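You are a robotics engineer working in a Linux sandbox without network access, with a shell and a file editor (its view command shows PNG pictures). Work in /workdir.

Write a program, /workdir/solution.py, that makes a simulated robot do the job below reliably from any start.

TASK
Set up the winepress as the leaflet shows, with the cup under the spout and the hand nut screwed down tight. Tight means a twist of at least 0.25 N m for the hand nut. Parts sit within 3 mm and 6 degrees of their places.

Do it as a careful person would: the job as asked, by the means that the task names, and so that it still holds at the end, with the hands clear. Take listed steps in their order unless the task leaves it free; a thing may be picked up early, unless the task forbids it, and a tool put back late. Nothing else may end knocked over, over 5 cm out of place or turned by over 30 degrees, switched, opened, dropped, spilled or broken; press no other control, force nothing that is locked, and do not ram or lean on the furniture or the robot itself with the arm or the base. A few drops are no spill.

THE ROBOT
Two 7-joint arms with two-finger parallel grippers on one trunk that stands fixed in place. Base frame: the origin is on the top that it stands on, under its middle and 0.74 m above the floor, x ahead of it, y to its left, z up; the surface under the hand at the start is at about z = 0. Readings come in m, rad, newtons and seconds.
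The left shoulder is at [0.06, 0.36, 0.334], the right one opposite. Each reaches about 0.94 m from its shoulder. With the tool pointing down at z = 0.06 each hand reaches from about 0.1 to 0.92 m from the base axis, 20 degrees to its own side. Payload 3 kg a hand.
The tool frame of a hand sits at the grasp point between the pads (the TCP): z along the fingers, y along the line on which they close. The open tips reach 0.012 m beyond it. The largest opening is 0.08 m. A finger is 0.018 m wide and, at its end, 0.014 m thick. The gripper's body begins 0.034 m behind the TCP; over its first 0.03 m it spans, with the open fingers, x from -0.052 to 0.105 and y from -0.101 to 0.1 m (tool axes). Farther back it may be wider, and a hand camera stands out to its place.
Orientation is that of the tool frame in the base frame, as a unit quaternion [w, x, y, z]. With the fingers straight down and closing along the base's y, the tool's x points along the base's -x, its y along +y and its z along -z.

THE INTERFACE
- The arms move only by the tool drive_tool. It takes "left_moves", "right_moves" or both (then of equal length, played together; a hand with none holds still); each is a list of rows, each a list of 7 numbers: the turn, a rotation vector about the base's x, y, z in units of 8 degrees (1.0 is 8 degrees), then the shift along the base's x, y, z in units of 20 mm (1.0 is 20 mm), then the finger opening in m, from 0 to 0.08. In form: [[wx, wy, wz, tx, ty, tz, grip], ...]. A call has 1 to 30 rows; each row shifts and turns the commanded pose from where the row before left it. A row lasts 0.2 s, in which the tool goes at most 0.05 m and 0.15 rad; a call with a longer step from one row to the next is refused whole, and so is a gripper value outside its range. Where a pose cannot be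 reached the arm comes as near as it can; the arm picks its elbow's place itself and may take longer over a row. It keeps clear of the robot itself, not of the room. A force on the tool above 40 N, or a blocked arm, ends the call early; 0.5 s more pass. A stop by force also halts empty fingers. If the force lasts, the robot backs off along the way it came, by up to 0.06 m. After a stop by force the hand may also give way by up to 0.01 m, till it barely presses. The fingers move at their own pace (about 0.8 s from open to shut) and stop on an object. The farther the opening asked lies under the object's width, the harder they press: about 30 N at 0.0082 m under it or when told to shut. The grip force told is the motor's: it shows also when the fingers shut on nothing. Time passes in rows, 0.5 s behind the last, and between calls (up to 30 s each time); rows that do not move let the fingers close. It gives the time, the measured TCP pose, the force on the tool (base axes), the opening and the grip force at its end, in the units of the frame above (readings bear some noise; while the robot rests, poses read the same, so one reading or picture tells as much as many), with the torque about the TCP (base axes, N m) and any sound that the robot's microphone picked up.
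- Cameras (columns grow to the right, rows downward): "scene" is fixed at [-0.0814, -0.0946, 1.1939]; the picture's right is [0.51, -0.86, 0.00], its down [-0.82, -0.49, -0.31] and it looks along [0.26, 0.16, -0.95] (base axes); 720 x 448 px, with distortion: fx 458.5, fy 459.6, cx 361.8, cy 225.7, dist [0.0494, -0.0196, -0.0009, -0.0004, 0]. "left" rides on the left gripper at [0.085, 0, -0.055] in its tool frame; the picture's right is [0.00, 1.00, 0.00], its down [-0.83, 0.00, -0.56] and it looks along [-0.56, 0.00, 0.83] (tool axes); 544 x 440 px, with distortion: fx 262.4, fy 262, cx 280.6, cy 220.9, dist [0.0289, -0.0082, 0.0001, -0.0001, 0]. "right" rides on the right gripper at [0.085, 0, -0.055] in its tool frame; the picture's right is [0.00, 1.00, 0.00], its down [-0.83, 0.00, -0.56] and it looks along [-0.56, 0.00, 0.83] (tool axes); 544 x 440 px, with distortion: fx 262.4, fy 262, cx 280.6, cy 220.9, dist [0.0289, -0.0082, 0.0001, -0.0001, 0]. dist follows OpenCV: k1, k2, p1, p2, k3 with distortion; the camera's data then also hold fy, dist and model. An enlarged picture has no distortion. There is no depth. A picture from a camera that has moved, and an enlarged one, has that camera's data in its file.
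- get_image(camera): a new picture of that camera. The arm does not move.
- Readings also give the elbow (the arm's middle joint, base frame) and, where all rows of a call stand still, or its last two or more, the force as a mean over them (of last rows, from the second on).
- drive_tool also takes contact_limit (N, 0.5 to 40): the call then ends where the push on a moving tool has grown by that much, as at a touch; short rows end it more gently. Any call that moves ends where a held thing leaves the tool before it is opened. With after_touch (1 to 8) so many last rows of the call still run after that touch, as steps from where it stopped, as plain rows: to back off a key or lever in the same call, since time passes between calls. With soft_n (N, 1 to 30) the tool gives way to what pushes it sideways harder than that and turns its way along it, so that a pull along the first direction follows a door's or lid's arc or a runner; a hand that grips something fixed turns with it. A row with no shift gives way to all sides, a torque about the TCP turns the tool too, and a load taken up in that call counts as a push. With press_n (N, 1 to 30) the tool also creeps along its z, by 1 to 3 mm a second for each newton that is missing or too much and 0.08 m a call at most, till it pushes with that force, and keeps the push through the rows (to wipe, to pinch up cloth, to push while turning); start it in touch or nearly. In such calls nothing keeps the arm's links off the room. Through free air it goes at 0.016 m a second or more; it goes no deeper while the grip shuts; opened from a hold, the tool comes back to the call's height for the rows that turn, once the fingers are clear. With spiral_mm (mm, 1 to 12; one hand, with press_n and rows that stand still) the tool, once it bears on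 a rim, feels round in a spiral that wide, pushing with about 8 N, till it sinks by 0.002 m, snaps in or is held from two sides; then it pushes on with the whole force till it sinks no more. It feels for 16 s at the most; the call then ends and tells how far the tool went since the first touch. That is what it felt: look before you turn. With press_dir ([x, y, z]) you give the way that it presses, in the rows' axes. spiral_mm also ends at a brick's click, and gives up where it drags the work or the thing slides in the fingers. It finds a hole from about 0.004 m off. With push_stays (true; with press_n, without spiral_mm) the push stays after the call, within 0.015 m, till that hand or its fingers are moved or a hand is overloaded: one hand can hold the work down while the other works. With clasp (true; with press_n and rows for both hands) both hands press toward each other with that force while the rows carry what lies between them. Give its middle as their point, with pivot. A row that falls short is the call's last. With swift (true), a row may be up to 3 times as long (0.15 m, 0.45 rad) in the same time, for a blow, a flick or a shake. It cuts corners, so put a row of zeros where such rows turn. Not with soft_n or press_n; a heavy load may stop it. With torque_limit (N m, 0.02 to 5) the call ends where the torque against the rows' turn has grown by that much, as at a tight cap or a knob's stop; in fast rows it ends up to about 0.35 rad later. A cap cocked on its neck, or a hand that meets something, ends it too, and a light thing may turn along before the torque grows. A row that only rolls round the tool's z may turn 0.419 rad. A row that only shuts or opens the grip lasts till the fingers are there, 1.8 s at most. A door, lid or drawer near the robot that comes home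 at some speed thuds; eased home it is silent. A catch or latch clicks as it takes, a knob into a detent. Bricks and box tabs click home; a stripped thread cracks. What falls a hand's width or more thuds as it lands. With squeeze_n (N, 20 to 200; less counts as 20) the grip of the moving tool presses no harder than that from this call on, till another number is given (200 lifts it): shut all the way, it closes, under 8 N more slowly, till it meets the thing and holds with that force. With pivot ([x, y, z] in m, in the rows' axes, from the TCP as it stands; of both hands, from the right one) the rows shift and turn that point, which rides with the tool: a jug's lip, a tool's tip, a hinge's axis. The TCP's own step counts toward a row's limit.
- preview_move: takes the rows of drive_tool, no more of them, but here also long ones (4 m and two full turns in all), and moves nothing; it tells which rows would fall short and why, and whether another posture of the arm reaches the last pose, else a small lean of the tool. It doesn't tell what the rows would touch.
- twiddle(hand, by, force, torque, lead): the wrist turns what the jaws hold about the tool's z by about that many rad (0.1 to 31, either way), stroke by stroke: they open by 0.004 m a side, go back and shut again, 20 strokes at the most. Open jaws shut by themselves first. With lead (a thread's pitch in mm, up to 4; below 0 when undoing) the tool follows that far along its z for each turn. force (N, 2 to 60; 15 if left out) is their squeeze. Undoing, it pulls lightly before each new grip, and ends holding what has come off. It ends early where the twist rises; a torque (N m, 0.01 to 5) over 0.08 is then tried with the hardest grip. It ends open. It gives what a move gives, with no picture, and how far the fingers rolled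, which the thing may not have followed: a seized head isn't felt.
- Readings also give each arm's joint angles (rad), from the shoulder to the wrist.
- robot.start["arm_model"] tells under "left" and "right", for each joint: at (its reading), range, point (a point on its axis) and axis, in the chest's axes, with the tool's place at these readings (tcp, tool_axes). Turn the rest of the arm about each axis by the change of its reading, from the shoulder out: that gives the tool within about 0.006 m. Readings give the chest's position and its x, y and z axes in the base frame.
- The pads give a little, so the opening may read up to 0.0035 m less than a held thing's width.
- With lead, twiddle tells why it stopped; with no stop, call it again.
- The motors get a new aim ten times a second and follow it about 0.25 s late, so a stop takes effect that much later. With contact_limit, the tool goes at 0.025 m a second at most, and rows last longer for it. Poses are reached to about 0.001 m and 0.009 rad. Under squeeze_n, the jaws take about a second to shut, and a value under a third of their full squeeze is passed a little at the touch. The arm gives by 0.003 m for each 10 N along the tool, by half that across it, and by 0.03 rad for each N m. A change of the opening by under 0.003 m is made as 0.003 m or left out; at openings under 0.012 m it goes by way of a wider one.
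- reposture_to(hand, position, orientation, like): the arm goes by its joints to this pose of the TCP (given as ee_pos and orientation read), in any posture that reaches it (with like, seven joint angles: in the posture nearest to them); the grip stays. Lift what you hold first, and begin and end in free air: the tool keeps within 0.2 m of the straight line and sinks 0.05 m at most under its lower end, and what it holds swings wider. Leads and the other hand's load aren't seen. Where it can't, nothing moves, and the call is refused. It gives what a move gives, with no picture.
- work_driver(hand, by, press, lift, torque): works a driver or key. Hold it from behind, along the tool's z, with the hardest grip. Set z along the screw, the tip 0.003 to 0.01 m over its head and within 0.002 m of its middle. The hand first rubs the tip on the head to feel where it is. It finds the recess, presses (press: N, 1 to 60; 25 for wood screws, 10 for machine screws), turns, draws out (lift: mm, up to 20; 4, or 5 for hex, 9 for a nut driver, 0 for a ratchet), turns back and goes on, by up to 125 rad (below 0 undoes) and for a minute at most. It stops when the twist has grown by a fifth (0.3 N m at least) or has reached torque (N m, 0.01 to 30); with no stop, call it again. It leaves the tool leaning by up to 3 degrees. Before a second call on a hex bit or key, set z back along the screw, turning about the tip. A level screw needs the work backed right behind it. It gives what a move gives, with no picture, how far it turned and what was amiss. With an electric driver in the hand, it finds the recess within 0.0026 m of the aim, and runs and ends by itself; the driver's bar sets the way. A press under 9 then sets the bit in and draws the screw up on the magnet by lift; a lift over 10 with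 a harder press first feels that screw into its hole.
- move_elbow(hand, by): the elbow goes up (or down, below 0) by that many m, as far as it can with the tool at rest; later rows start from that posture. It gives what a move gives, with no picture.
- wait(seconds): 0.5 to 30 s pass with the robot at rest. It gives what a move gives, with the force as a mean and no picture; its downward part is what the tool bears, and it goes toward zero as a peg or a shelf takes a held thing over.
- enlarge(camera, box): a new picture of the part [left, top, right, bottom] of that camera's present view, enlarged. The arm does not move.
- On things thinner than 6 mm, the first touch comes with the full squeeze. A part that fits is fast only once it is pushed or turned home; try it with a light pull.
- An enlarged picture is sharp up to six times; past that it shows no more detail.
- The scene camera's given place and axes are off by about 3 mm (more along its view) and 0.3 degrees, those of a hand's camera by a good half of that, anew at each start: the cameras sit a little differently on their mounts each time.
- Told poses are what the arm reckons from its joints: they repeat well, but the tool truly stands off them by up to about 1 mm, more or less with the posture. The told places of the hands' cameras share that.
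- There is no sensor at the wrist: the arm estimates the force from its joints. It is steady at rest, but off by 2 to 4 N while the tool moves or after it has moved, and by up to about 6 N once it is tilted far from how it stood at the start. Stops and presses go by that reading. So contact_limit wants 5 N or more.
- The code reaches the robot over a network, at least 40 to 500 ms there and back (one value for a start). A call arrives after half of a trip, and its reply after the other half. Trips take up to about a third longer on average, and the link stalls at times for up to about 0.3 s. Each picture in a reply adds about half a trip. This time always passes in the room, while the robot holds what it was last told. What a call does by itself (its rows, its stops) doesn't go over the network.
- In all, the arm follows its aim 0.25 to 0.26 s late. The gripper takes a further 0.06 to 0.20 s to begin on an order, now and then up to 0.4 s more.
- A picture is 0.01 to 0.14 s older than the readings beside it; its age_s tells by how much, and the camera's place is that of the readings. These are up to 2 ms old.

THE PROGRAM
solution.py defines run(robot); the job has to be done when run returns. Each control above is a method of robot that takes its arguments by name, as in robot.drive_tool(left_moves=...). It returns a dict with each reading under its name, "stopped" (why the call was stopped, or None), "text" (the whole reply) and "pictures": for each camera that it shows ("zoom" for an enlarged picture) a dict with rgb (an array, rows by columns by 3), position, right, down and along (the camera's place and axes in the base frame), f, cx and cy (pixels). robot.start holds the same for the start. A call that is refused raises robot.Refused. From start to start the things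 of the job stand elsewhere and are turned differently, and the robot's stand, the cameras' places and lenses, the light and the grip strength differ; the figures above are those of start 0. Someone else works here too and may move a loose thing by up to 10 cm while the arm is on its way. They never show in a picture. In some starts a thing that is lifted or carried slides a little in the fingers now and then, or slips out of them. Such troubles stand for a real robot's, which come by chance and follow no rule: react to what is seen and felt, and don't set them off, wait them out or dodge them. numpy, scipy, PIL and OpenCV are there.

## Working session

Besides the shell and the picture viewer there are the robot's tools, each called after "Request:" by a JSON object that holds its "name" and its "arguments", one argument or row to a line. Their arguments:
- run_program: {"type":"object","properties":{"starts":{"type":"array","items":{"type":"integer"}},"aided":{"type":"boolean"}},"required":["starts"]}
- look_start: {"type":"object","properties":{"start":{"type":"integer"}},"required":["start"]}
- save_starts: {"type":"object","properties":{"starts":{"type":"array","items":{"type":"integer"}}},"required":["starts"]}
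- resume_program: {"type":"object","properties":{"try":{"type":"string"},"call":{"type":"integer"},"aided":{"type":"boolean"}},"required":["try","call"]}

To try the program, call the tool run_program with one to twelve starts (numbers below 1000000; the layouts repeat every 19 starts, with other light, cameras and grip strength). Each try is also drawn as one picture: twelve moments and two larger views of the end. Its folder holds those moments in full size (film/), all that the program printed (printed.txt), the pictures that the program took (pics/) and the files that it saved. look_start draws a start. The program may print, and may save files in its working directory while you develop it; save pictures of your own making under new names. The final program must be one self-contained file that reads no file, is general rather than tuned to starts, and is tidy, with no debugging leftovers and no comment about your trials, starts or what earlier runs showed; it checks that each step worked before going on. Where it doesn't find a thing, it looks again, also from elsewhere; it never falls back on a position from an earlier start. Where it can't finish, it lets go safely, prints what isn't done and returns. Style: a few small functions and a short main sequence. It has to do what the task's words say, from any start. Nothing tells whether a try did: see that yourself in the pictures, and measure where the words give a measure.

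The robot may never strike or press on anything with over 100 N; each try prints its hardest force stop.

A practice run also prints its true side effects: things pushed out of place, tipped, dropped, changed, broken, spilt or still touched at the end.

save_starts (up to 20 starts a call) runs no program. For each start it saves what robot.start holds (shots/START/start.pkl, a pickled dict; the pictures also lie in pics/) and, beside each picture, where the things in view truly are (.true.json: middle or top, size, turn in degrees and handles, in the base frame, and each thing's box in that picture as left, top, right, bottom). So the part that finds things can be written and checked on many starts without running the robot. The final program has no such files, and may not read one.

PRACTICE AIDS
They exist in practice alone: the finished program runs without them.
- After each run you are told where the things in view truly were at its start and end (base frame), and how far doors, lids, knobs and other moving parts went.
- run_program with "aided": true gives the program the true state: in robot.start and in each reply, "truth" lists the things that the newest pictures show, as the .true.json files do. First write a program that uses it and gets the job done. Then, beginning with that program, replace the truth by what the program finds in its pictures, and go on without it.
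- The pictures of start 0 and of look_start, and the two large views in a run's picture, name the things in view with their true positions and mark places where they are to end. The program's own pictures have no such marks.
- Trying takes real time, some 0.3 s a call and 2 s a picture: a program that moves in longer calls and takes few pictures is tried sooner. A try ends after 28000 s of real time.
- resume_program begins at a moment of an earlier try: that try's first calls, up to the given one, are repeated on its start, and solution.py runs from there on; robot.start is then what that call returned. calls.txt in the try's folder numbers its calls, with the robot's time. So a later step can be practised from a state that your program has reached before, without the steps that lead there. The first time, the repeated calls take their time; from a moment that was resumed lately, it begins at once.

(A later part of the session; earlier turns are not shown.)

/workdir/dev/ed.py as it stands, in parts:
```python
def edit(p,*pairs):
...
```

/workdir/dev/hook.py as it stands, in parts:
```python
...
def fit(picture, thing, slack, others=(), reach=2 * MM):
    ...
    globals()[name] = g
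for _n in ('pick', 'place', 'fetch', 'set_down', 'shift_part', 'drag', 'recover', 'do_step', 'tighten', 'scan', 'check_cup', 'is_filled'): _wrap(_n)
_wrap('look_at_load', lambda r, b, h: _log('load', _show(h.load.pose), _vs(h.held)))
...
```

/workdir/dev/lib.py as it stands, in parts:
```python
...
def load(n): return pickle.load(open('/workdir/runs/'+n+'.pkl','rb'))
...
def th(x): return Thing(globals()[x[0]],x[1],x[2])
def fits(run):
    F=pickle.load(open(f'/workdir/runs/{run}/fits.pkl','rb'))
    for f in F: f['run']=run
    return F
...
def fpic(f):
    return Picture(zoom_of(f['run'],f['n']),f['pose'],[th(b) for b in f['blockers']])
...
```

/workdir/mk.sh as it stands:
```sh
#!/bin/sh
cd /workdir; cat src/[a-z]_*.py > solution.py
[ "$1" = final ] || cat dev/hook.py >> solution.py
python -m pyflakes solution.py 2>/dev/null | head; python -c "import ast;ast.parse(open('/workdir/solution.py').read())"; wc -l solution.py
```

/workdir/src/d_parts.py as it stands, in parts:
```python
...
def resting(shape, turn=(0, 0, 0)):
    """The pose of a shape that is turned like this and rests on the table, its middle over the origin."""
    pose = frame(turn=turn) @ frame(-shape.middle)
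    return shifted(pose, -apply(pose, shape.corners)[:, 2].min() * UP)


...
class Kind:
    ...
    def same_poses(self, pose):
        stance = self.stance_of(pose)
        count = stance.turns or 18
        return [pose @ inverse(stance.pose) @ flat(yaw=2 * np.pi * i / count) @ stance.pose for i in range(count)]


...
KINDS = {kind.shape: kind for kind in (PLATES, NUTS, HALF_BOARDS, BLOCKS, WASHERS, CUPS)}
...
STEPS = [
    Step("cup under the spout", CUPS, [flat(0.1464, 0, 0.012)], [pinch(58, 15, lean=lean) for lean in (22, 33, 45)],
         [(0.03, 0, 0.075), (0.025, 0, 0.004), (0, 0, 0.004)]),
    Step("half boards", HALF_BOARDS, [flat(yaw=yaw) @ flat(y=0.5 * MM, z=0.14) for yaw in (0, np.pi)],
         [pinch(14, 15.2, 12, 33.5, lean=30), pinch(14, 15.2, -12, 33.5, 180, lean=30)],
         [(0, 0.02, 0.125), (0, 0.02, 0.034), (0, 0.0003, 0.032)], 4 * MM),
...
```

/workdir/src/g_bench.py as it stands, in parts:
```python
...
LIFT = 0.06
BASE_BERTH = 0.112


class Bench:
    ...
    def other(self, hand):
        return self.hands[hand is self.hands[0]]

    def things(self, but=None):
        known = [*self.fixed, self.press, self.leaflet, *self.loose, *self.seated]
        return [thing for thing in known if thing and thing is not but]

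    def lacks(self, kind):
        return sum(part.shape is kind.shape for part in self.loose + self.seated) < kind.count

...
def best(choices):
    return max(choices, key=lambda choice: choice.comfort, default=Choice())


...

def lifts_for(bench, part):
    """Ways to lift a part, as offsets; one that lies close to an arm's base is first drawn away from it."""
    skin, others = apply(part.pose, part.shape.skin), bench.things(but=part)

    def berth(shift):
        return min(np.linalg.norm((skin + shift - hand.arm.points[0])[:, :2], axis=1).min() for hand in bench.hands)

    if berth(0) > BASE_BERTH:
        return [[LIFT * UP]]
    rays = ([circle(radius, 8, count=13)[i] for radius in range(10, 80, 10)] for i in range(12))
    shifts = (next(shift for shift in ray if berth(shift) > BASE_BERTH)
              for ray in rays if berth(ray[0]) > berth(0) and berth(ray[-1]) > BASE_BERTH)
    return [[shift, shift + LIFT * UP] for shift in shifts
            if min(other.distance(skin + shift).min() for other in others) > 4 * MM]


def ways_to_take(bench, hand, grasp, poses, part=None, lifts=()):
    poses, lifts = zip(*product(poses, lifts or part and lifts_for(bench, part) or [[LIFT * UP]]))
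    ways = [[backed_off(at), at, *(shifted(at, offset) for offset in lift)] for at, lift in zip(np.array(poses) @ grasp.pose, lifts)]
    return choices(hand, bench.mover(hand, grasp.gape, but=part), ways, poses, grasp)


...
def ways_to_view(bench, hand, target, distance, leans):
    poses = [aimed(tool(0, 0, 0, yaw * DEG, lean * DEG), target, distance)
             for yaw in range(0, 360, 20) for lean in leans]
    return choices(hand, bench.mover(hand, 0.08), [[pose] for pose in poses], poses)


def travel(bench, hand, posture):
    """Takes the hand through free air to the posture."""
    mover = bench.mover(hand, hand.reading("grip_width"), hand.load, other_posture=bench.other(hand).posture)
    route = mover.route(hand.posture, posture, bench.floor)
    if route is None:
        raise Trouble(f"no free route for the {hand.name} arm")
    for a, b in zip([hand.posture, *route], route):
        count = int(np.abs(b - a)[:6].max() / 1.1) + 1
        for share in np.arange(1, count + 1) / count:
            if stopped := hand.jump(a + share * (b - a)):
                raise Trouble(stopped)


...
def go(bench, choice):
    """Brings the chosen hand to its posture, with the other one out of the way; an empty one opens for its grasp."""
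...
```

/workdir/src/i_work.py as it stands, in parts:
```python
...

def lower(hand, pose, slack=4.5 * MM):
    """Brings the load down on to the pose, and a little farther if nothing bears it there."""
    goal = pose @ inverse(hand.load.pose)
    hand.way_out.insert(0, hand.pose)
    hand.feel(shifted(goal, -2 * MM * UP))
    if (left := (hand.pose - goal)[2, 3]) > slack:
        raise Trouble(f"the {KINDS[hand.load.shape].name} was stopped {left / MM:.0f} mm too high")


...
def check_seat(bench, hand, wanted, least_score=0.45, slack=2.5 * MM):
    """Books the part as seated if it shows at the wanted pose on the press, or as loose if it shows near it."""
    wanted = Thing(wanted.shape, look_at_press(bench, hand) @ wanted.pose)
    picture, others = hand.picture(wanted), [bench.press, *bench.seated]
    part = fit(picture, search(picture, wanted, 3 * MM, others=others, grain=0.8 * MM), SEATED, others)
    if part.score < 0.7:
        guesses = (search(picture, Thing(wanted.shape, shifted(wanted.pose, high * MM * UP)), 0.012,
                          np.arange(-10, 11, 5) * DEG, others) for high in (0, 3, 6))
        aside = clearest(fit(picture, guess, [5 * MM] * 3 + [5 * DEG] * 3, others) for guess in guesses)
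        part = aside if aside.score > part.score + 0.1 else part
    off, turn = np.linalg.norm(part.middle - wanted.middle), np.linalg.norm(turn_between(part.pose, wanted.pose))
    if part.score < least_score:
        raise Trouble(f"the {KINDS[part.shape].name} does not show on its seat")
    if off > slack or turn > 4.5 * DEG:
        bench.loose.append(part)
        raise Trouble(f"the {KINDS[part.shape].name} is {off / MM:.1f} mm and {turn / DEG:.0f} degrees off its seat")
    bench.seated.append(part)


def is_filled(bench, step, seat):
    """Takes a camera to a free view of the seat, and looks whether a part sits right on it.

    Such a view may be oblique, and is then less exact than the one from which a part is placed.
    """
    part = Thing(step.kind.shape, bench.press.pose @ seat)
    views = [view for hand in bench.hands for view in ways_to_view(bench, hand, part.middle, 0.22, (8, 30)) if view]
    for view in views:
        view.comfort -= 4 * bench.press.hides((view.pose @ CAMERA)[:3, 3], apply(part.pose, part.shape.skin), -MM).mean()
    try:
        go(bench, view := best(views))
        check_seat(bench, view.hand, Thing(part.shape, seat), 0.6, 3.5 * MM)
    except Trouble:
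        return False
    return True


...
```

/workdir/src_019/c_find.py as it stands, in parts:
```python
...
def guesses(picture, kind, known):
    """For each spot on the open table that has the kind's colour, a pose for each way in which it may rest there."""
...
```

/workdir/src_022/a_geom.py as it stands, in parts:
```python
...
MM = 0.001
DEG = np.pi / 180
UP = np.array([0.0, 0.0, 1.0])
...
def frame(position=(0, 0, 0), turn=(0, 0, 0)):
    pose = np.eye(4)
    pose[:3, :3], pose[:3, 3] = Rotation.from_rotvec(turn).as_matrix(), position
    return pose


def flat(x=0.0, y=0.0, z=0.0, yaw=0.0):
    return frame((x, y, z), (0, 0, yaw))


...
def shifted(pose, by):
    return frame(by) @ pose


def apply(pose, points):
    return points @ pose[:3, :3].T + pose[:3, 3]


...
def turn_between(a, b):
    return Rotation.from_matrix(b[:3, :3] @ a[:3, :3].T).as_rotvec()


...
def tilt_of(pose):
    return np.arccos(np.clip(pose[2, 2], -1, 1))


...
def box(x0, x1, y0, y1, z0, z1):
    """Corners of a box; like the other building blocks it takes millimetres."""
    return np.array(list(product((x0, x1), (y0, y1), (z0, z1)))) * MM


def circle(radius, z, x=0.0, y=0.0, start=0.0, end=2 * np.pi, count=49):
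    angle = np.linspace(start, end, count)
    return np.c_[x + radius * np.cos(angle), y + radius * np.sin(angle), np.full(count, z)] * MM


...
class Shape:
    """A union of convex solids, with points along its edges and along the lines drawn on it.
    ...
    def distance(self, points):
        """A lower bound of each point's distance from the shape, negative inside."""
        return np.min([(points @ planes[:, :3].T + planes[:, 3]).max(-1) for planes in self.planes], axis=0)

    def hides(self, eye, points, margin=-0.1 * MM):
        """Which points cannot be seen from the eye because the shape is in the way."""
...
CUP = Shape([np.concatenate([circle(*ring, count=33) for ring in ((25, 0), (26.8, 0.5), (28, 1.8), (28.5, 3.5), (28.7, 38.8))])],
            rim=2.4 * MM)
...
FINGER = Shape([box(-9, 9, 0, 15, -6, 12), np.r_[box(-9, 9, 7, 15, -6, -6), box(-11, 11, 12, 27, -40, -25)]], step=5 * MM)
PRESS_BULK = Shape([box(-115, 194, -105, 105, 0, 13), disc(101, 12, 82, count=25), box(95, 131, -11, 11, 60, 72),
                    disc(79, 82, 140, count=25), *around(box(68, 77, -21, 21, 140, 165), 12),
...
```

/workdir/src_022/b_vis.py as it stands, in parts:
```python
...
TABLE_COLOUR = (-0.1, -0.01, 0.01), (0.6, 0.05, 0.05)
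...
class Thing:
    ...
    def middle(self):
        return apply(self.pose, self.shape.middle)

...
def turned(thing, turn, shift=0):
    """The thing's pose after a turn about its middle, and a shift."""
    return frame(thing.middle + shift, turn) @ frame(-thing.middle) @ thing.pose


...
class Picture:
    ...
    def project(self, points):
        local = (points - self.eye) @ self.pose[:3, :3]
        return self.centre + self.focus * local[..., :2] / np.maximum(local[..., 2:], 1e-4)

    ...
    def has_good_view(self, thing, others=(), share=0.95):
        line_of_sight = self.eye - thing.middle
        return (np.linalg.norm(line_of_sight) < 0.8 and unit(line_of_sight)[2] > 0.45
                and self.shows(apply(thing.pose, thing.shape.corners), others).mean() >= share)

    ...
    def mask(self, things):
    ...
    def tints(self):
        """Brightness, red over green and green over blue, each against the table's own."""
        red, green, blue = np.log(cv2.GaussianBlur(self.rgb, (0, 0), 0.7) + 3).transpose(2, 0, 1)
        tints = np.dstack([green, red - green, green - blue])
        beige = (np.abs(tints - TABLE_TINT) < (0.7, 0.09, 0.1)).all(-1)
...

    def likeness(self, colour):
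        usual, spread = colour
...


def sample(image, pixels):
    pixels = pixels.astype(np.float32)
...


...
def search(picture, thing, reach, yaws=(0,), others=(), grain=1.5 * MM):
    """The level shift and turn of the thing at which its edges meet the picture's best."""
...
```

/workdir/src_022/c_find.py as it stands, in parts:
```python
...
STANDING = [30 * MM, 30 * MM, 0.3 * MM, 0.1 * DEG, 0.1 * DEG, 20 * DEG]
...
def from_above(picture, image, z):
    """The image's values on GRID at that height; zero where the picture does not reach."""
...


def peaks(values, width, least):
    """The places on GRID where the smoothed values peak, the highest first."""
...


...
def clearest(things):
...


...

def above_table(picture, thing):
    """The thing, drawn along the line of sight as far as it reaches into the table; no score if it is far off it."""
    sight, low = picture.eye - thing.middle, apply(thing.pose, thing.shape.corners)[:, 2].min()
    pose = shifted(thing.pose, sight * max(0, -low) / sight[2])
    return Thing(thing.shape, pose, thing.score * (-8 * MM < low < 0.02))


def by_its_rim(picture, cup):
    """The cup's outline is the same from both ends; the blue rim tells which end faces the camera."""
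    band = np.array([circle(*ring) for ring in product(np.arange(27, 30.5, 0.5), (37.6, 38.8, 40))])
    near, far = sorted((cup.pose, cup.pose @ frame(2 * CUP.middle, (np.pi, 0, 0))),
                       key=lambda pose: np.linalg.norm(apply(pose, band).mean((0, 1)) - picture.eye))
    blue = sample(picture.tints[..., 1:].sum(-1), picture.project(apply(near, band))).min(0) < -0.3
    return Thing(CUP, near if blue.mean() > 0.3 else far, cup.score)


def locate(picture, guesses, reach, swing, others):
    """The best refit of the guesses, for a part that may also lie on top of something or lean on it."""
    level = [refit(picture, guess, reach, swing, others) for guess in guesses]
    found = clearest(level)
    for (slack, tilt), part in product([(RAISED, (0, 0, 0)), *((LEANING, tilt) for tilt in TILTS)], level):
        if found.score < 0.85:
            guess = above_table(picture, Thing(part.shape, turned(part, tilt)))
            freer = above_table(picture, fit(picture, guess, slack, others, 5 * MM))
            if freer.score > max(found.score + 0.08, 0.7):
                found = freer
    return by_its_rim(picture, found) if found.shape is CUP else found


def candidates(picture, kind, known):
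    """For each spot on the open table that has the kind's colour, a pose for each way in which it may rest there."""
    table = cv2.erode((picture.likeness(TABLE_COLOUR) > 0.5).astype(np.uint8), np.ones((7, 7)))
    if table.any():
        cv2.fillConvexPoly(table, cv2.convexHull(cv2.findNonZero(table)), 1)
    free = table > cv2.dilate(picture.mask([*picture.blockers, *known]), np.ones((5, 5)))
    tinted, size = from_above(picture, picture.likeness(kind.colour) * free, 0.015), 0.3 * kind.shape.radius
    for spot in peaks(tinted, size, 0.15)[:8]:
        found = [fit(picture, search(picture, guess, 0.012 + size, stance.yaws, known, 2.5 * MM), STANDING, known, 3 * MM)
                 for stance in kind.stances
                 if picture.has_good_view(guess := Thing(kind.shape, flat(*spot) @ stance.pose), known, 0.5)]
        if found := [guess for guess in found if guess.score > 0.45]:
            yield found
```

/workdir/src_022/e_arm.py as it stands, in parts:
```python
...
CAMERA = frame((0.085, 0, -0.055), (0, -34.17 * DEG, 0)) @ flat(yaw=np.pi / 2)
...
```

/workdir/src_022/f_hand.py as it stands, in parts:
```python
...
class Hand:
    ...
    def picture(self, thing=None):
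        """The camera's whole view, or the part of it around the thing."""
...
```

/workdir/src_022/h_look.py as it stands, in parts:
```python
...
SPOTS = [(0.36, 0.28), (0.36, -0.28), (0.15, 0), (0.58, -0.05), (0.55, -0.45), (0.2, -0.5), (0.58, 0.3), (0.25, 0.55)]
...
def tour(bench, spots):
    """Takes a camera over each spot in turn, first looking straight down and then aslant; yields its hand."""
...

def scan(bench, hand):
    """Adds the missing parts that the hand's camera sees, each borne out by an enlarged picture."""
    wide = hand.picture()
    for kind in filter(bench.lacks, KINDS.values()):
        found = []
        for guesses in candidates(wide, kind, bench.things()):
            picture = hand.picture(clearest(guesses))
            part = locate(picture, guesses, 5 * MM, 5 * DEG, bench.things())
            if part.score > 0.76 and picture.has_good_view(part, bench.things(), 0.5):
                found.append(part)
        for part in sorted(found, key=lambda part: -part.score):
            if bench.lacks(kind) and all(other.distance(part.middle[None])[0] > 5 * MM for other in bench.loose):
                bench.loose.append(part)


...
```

```bash
cd /workdir && export OMP_NUM_THREADS=1 OPENBLAS_NUM_THREADS=1 && python - <<'E'
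exec(open('/workdir/dev/ed.py').read())
edit('src/c_find.py',
(('def above_table(','def by_its_rim'),'''def lowest(thing):
    return apply(thing.pose, thing.shape.corners)[:, 2].min()


def held_above(picture, thing, floor):
    """The thing, drawn along the line of sight as far as it reaches below the floor; no score if it is far off that."""
    sight, low = picture.eye - thing.middle, lowest(thing) - floor
    pose = shifted(thing.pose, sight * max(0, -low) / sight[2])
    return Thing(thing.shape, pose, thing.score * (-8 * MM < low < 0.02))


'''),
('''    found = clearest(level)
''','''    found, floor = clearest(level), max(0, lowest(guesses[0]) - 8 * MM)
'''),
('''guess = above_table(picture, Thing(part.shape, turned(part, tilt)))''','''guess = held_above(picture, Thing(part.shape, turned(part, tilt)), floor)'''),
('''freer = above_table(picture, fit(picture, guess, slack, others, 5 * MM))''','''freer = held_above(picture, fit(picture, guess, slack, others, 5 * MM), floor)'''))
edit('src/d_parts.py',('''    return shifted(pose, -apply(pose, shape.corners)[:, 2].min() * UP)''','''    return shifted(pose, -lowest(Thing(shape, pose)) * UP)'''))
edit('src/i_work.py',
('def lower(hand, pose, slack=4.5 * MM):','def lower(hand, pose, slack=3 * MM):'),
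(('    if part.score < 0.7:\n        guesses','    off, turn = np'),'''    if part.score < 0.8 and (aside := locate(picture, [wanted], 0.012, 10 * DEG, others)).score > part.score + 0.1:
        part = aside
'''))
E
cat > dev/t45.py <<'E'
exec(open('/workdir/dev/lib.py').read())
for r in sorted(sum((glob.glob(f'/workdir/runs/{a}_start*') for a in sys.argv[1:]),[])):
    F=fits(r.split('/')[-1])
    for i,f in enumerate(F):
        if f['who']=='check_seat' and F[i-1]['who']=='look_at_press' and f['result'][2]<0.85:
            press=F[i-1]['result'][1]; part=th(f['result']); others=[th(o) for o in f['others']]
            seats=[press@s for st in STEPS if st.kind.shape is part.shape for s in st.seats]
            seat=min(seats,key=lambda s:np.linalg.norm(apply(s,part.shape.middle)-part.middle))
            wanted=Thing(part.shape,min(KINDS[part.shape].same_poses(seat),key=lambda p:np.linalg.norm(turn_between(p,part.pose))))
            try: p=fpic(f)
            except Exception: continue
            a=locate(p,[wanted],0.012,10*DEG,others)
            print(r[-12:],f['n'],f['result'][0],'%.2f -> %.2f'%(part.score,a.score),((a.middle-wanted.middle)*1000).round(1),'tilt %.0f'%(tilt_of(a.pose)/DEG),'TAKEN' if a.score>part.score+0.1 and part.score<0.8 else '')
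E
python dev/t45.py 018 019 021 022 028
```

```text
/018_start21 166 BLOCK 0.82 -> 0.82 [ 0.2 -0.3 -0. ] tilt 0 
/018_start21 273 PLATE 0.83 -> 0.82 [ 0.7 -0.1  0.1] tilt 0 
/018_start23 282 PLATE 0.84 -> 0.84 [-0.1  0.6  0.2] tilt 0 
/018_start24 303 PLATE 0.82 -> 0.82 [-0.  -0.6  0.3] tilt 0 
/018_start26 304 PLATE 0.83 -> 0.81 [-0.2  0.1  0.2] tilt 0 
/018_start30 291 PLATE 0.85 -> 0.84 [-0.  -0.1  0.4] tilt 0 
/018_start35 200 BLOCK 0.84 -> 0.85 [ 0.3 -0.6 -0.1] tilt 0 
/019_start40 215 HALF_BOARD 0.23 -> 0.25 [-1.7  1.2 -0. ] tilt 0 
/019_start40 219 HALF_BOARD 0.22 -> 0.21 [ 1.8  0.6 -0. ] tilt 0 
/019_start40 347 HALF_BOARD 0.21 -> 0.21 [ 4.  -0.2  0. ] tilt 0 
/019_start42 340 BLOCK 0.11 -> 0.15 [-6.1 -8.8 -0. ] tilt 0 
/019_start42 347 BLOCK 0.15 -> 0.19 [ -6.3 -11.6   0. ] tilt 0 
/019_start42 472 BLOCK 0.12 -> 0.17 [-6.2 -8.8 -0. ] tilt 0 
/019_start42 589 BLOCK 0.12 -> 0.21 [-9.4 -7.6 -0. ] tilt 0 
/019_start52 583 PLATE 0.78 -> 0.78 [-0.4 -0.9 -0.1] tilt 0 
/019_start55 528 PLATE 0.83 -> 0.84 [0.4 0.3 0.2] tilt 0 
/019_start55 705 NUT 0.35 -> 0.35 [ 0.6 -0.1  0. ] tilt 0 
/019_start55 790 NUT 0.27 -> 0.34 [-4.8  3.7  0. ] tilt 0 
/021_start56 293 PLATE 0.82 -> 0.82 [ 0.4 -0.7  0.3] tilt 0 
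/021_start58 340 PLATE 0.82 -> 0.79 [0.7 0.3 0.3] tilt 0 
/021_start59 284 PLATE 0.82 -> 0.82 [0.  0.1 0.3] tilt 0 
/021_start60 320 PLATE 0.84 -> 0.82 [-0.4 -0.1  0.4] tilt 0 
/021_start62 211 BLOCK 0.84 -> 0.86 [ 0.7 -0.2 -0.1] tilt 0 
/021_start65 462 CUP 0.31 -> 0.96 [-9.6 -7.2 -7.6] tilt 179 TAKEN
/021_start67 251 BLOCK 0.83 -> 0.83 [ 0.5  0.2 -0. ] tilt 0 
022_start102 193 BLOCK 0.84 -> 0.85 [ 0.4 -0.  -0.1] tilt 0 
022_start104 282 PLATE 0.85 -> 0.84 [0.3 0.1 0.2] tilt 0 
022_start106 226 BLOCK 0.83 -> 0.86 [ 0.   0.1 -0.2] tilt 0 
022_start106 272 PLATE 0.79 -> 0.80 [-0.5  0.1  0.4] tilt 0 
022_start108 330 PLATE 0.85 -> 0.86 [-0.   0.3  0.1] tilt 0 
022_start110 262 PLATE 0.84 -> 0.83 [0.2 0.  0.3] tilt 0 
022_start111 187 BLOCK 0.84 -> 0.86 [ 0.4  0.  -0.1] tilt 0 
028_start113 285 PLATE 0.85 -> 0.85 [-0.6 -0.4  0. ] tilt 0 
028_start114 229 BLOCK 0.84 -> 0.86 [ 0.5  1.  -0.1] tilt 0 
028_start114 373 CUP 0.85 -> 0.83 [ 1.2 -0.6 -0. ] tilt 0 
028_start116 292 PLATE 0.84 -> 0.83 [-0.1 -0.   0.1] tilt 0 
028_start117 298 BLOCK 0.63 -> 0.86 [-0.8 -1.   1.7] tilt 12 TAKEN
028_start117 395 BLOCK 0.36 -> 0.86 [-1.2 -1.2  1.8] tilt 12 TAKEN
028_start117 444 PLATE 0.75 -> 0.74 [-0.2 -0.3  1.1] tilt 0 
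028_start118 230 BLOCK 0.84 -> 0.85 [ 0.  -0.5 -0. ] tilt 0 
028_start121 418 CUP 0.85 -> 0.84 [ 1.1 -0.1 -0. ] tilt 0 
```

```bash
cd /workdir && sed -i 's/max(0, lowest(guesses\[0\]) - 8 \* MM)/max(0, lowest(guesses[0]) - 5 * MM)/' src/c_find.py && export OMP_NUM_THREADS=1 && python dev/t45.py 021 028 | grep -E "TAKEN|:462| 462 " ; ./mk.sh; python - <<'E'
import glob,re
import numpy as np
for r in sorted(glob.glob('runs/021_*')+glob.glob('runs/022_*')+glob.glob('runs/028_*')):
    L=open(r+'/log.txt').read().split('\n')
    press=[float(x) for x in re.search(r'\[([^\]]*)\]',[l for l in L if re.search(r'^ *\d+ +[\d.]+ +press ',l)][0]).group(1).split()]
    for i,l in enumerate(L):
        if 'SLIP' in l:
            j=i
            while not re.search(r'\[0\. 0\. 0\.\] g0 ',L[j]): j-=1
            p0=np.array(re.findall(r'\[([^\]]*)\]',L[j])[1].split()[:3],float); p1=np.array(re.findall(r'\[([^\]]*)\]',l)[0].split()[:3],float)
            name={'half':'HALF_BOARD','block':'BLOCK','pressure':'PLATE','washer':'WASHER','hand':'NUT','cup':'CUP'}[l.split('the ',1)[1].split()[0]]
            k=next(k for k in range(i,len(L)) if '> fetch' in L[k]); f=[x for x in L[i:k] if 'fit scan '+name in x]
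            b=max(f,key=lambda x:float(x.split(name)[1].split()[0])) if f else None
            land=np.array(re.findall(r'\[([^\]]*)\]',b)[0].split(),float) if b else np.zeros(6)
            print(r[5:],name[:5],'dt %.0f'%(float(l.split()[1])-float(L[j].split()[1])-2),'dist %.0f'%np.linalg.norm(p1-p0),'z %.0f'%p1[2],'r_hand %.0f'%np.linalg.norm(p1[:2]-press[:2]),'r_land %.0f'%np.linalg.norm(land[:2]-press[:2]),land[3:5].round())
E
```

```text
/021_start65 462 CUP 0.31 -> 0.99 [-10.5  -8.1  -4.6] tilt 179 TAKEN
028_start117 298 BLOCK 0.63 -> 0.86 [-0.8 -1.   1.7] tilt 12 TAKEN
028_start117 395 BLOCK 0.36 -> 0.86 [-1.2 -1.2  1.8] tilt 12 TAKEN
1638 solution.py
021_start58 BLOCK dt 2 dist 30 z 55 r_hand 225 r_land 246 [-0. -0.]
021_start58 PLATE dt 7 dist 279 z 284 r_hand 159 r_land 154 [-0.  8.]
021_start59 NUT dt 4 dist 60 z 79 r_hand 357 r_land 353 [ 0. -0.]
021_start60 BLOCK dt 4 dist 60 z 87 r_hand 483 r_land 489 [-0. -0.]
021_start64 BLOCK dt 7 dist 224 z 211 r_hand 201 r_land 323 [90. -0.]
021_start66 BLOCK dt 2 dist 24 z 49 r_hand 294 r_land 290 [0. 0.]
021_start67 HALF_ dt 14 dist 346 z 304 r_hand 217 r_land 183 [-0. -0.]
021_start67 BLOCK dt 3 dist 43 z 72 r_hand 307 r_land 303 [-0. -0.]
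022_start100 HALF_ dt 2 dist 32 z 61 r_hand 262 r_land 270 [-0. -0.]
022_start100 HALF_ dt 4 dist 60 z 90 r_hand 262 r_land 275 [-0. -0.]
022_start101 BLOCK dt 8 dist 242 z 245 r_hand 233 r_land 242 [-0. -0.]
022_start106 WASHE dt 4 dist 59 z 81 r_hand 314 r_land 311 [-0. -0.]
028_start113 HALF_ dt 2 dist 29 z 59 r_hand 277 r_land 254 [-0.  0.]
028_start114 HALF_ dt 7 dist 158 z 155 r_hand 293 r_land 328 [-0. -0.]
028_start116 PLATE dt 4 dist 55 z 79 r_hand 205 r_land 203 [-0.  0.]
028_start117 CUP dt 4 dist 57 z 87 r_hand 240 r_land 220 [0. 0.]
028_start117 NUT dt 7 dist 111 z 129 r_hand 197 r_land 196 [-0.  0.]
028_start118 BLOCK dt 8 dist 166 z 177 r_hand 162 r_land 175 [90.  0.]
028_start121 WASHE dt 9 dist 275 z 260 r_hand 148 r_land 154 [-22.  -4.]
028_start121 WASHE dt 3 dist 32 z 52 r_hand 158 r_land 156 [-20.   5.]
028_start121 NUT dt 7 dist 141 z 126 r_hand 308 r_land 327 [ 0. -0.]
028_start123 BLOCK dt 7 dist 84 z 112 r_hand 298 r_land 297 [90. -0.]
```

```bash
cd /workdir && cat dev/drop.py; grep -n "Not done" -B1 runs/019_start40/printed.txt | cut -c1-250; python - <<'E'
import pickle
F=pickle.load(open('/workdir/runs/019_start40/fits.pkl','rb'))
seen={}
for f in F[-60:]:
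    for t in f['truth']:
        if t['name']=='half board': seen[tuple(t['centre'])]=(t['yaw'],t['tilt'],t['foot_top_z'])
print(seen)
E
```

```text
# ---- dev: drop each part once on its way
_D = dict(done=set(), rng=None)
_deliver = deliver
def deliver(bench, hand, step, seats):
    key = step.name, len(seats)
    if _D['rng'] is None: _D['rng'] = np.random.default_rng(int(abs(hand.pose[0, 3]) * 1e6))
    if key in _D['done']: return _deliver(bench, hand, step, seats)
    _D['done'].add(key)
    way = best(way_to_seat(bench, hand, hold_of(hand), step, seat) for seat in seats)
    if not way: return _deliver(bench, hand, step, seats)
    route = bench.mover(hand, hand.reading("grip_width"), hand.load).route(hand.posture, way.posture, bench.floor)
    if route is None: return _deliver(bench, hand, step, seats)
    Q = np.concatenate([np.linspace(a, b, 40) for a, b in zip([hand.posture, *route], route)])
    P = hand.arm.forward(Q)[0][:, :3, 3]; L = np.r_[0, np.cumsum(np.linalg.norm(np.diff(P, axis=0), axis=1))]
    ok = np.linalg.norm((P - bench.press.pose[:3, 3])[:, :2], axis=1) > 0.15
    n = np.argmin(ok) if not ok.all() else len(ok)
    i = np.searchsorted(L, _D['rng'].uniform(0.3, 1) * min(0.25, L[max(n - 1, 0)]))
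    if i > 1: travel(bench, hand, Q[i])
    _log('DROP', step.name, _show(hand.held.pose))
    hand.grip(hand.reading('grip_width') + 0.004); hand.grip(0)
    _log('NOT DROPPED')
2-half boards: the half board slipped out of the left hand
3:Not done: half boards, lower blocks, upper blocks, pressure plate, washer, hand nut, tightening (no half board was found)
{(0.431, 0.049, 0.187): (-90.0, 0, [0.172, 0.203]), (0.443, 0.391, 0.025): (128.0, 21, [-0.005, 0.056]), (0.43, 0.049, 0.188): (-90.0, 1, [0.172, 0.203]), (0.43, 0.05, 0.155): (-90.0, 0, [0.14, 0.17])}
```

```bash
cd /workdir && cp -r src src_028 && python - <<'E'
exec(open('/workdir/dev/ed.py').read())
edit('src/a_geom.py',('PRESS_BULK = Shape([box(-115, 194, -105, 105, 0, 13),','PRESS_BULK = Shape([box(-115, 194, -105, 105, 0, 8.5),'))
edit('src/c_find.py',
(('def by_its_rim(','def locate'),'''def by_its_rim(picture, cup):
    """The cup's outline is the same from both ends; the blue rim tells which end faces the camera.

    The ring printed on the press has much the same outline, but bare wood inside.
    """
    band = np.array([circle(*ring) for ring in product(np.arange(27, 30.5, 0.5), (37.6, 38.8, 40))])
    near, far = sorted((cup.pose, cup.pose @ frame(2 * CUP.middle, (np.pi, 0, 0))),
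                       key=lambda pose: np.linalg.norm(apply(pose, band).mean((0, 1)) - picture.eye))
    blue = sample(picture.tints[..., 1:].sum(-1), picture.project(apply(near, band))).min(0) < -0.3
    wooden = sample(picture.tints[..., 1], picture.project(apply(near, band * (0.6, 0.6, 1)))) > 0.25
    return Thing(CUP, near if blue.mean() > 0.3 else far, cup.score * (wooden.mean() < 0.6))


'''),
(('def candidates(',None),'''def tinted_spots(picture, kind, known):
    """The spots on the open table that have the kind's colour."""
    table = cv2.erode((picture.likeness(TABLE_COLOUR) > 0.5).astype(np.uint8), np.ones((7, 7)))
    if table.any():
        cv2.fillConvexPoly(table, cv2.convexHull(cv2.findNonZero(table)), 1)
    free = table > cv2.dilate(picture.mask([*picture.blockers, *known]), np.ones((5, 5)))
    return peaks(from_above(picture, picture.likeness(kind.colour) * free, 0.015), 0.3 * kind.shape.radius, 0.15)[:8]


def candidates(picture, kind, known, spot, reach):
    """A pose for each way in which a part of that kind may be resting within reach of the spot."""
    found = [fit(picture, search(picture, guess, reach, stance.yaws, known, 2.5 * MM), STANDING, known, 3 * MM)
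             for stance in kind.stances
             if picture.has_good_view(guess := Thing(kind.shape, flat(*spot) @ stance.pose), known, 0.5)]
    return [guess for guess in found if guess.score > 0.45]
'''))
edit('src/h_look.py',
(('def scan(',None),'''def book(bench, hand, wide, kind, spots, reach):
    """Adds the missing parts that a wide picture shows near the spots, each borne out by an enlarged picture."""
    found = []
    for guesses in filter(None, (candidates(wide, kind, bench.things(), spot, reach) for spot in spots)):
        picture = hand.picture(clearest(guesses))
        part = locate(picture, guesses, 5 * MM, 5 * DEG, bench.things())
        if part.score > 0.76 and picture.has_good_view(part, bench.things(), 0.5):
            found.append(part)
    for part in sorted(found, key=lambda part: -part.score):
        if bench.lacks(kind) and all(other.distance(part.middle[None])[0] > 5 * MM for other in bench.loose):
            bench.loose.append(part)


def scan(bench, hand):
    wide = hand.picture()
    for kind in filter(bench.lacks, KINDS.values()):
        book(bench, hand, wide, kind, tinted_spots(wide, kind, bench.things()), 0.012 + 0.3 * kind.shape.radius)


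def scan_base_board(bench, kind):
    """Looks for a part on the open end of the press's base board, where colours tell little."""
    for lean, side in product((30, 8), (0.06, -0.06)):
        spot = apply(bench.press.pose, np.array([0.15, side, 0.012]))
        with suppress(Trouble):
            go(bench, view := clear_view(bench, Thing(kind.shape, flat(*spot)), [lean]))
            book(bench, view.hand, view.hand.picture(), kind, [spot], 0.065)
        if not bench.lacks(kind):
            break


def survey(bench, kinds):
    """Looks around, first where a part was last seen, till all parts of these kinds are accounted for."""
    if any(map(bench.lacks, kinds)):
        for hand in tour(bench, [*bench.last_seen, *SPOTS]):
            scan(bench, hand)
            if not any(map(bench.lacks, kinds)):
                break
    for kind in filter(bench.lacks, kinds):
        scan_base_board(bench, kind)
'''))
edit('src/g_bench.py',
(('def lifts_for(','def ways_to_take'),'''def lifts_for(bench, part):
    """Ways to lift a part, as offsets; one that lies by an arm's base, or under the press's tray, is first drawn clear."""
    skin, others = apply(part.pose, part.shape.skin), bench.things(but=part)

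    def is_free(shift):
        berth = min(np.linalg.norm((skin + shift - hand.arm.points[0])[:, :2], axis=1).min() for hand in bench.hands)
        return berth > BASE_BERTH and bench.press.distance(np.maximum(skin + shift, (-9, -9, TRAY_LEVEL))).min() > 3 * MM

    def way_out(ray):
        for shift in ray:
            if min(other.distance(skin + shift).min() for other in others) < 2 * MM:
                return None
            if is_free(shift):
                return [shift, shift + LIFT * UP]

    if is_free(0):
        return [[LIFT * UP]]
    return list(filter(None, map(way_out, zip(*(circle(radius, 5, count=13)[1:] for radius in range(10, 80, 10))))))


'''),
('BASE_BERTH = 0.112\n','BASE_BERTH = 0.112\nTRAY_LEVEL = 0.066\n'),
('''def travel(''','''def clear_view(bench, part, leans):
    """A close view of a part on the press, of which the press hides as little as may be."""
    views = [view for hand in bench.hands for view in ways_to_view(bench, hand, part.middle, 0.22, leans) if view]
    for view in views:
        view.comfort -= 4 * bench.press.hides((view.pose @ CAMERA)[:3, 3], apply(part.pose, part.shape.skin), -MM).mean()
    return best(views)


def travel('''))
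edit('src/i_work.py',
(('''    part = Thing(step.kind.shape, bench.press.pose @ seat)
    views''','''    except Trouble:
        return False'''),'''    try:
        go(bench, view := clear_view(bench, Thing(step.kind.shape, bench.press.pose @ seat), (8, 30)))
        check_seat(bench, view.hand, Thing(step.kind.shape, seat), 0.6, 3.5 * MM)
'''))
edit('dev/hook.py',("'tighten', 'scan',","'tighten', 'scan', 'scan_base_board',"))
E
./mk.sh; export OMP_NUM_THREADS=1 OPENBLAS_NUM_THREADS=1; python dev/t45.py 021 028 | grep -E "TAKEN|:462| 462 "
cat > dev/t46.py <<'E'
exec(open('/workdir/dev/lib.py').read())
R=[]
for r in sorted(sum((glob.glob(f'/workdir/runs/{a}_start*') for a in sys.argv[1:]),[])):
    for f in fits(r.split('/')[-1]):
        if f['result'][0]=='CUP' and f['result'][2]>0.8 and f['who']!='look_at_load':
            try: p=fpic(f)
            except Exception: continue
            cup=th(f['result']); band = np.array([circle(*ring) for ring in product(np.arange(27, 30.5, 0.5), (37.6, 38.8, 40))])
            near=min((cup.pose, cup.pose @ frame(2 * CUP.middle, (np.pi, 0, 0))),key=lambda pose: np.linalg.norm(apply(pose, band).mean((0, 1)) - p.eye))
            v=sample(p.tints[...,1],p.project(apply(near,band*(0.6,0.6,1))))
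            R.append(((v>0.25).mean(),np.median(v),r[-12:],f['n'],f['who']))
R=sorted(set(R),reverse=True); print(len(R))
for x in R[:8]: print('%.2f %.2f'%x[:2],*x[2:])
E
python dev/t46.py 019 020 021 022 028
```

```text
1670 solution.py
/021_start65 462 CUP 0.31 -> 0.00 [-10.5  -8.1  -4.6] tilt 179 
028_start117 298 BLOCK 0.63 -> 0.86 [-0.8 -1.   1.7] tilt 12 TAKEN
028_start117 395 BLOCK 0.36 -> 0.86 [-1.2 -1.2  1.8] tilt 12 TAKEN
255
0.94 0.28 /021_start65 369 pick
0.14 0.00 /019_start55 111 check_seat
0.13 -0.01 028_start119 92 check_seat
0.13 -0.01 /021_start59 101 check_seat
0.12 0.01 /021_start60 85 check_seat
0.11 -0.00 022_start100 91 check_seat
0.06 -0.00 /021_start62 92 check_seat
0.06 -0.01 /021_start61 89 check_seat
```

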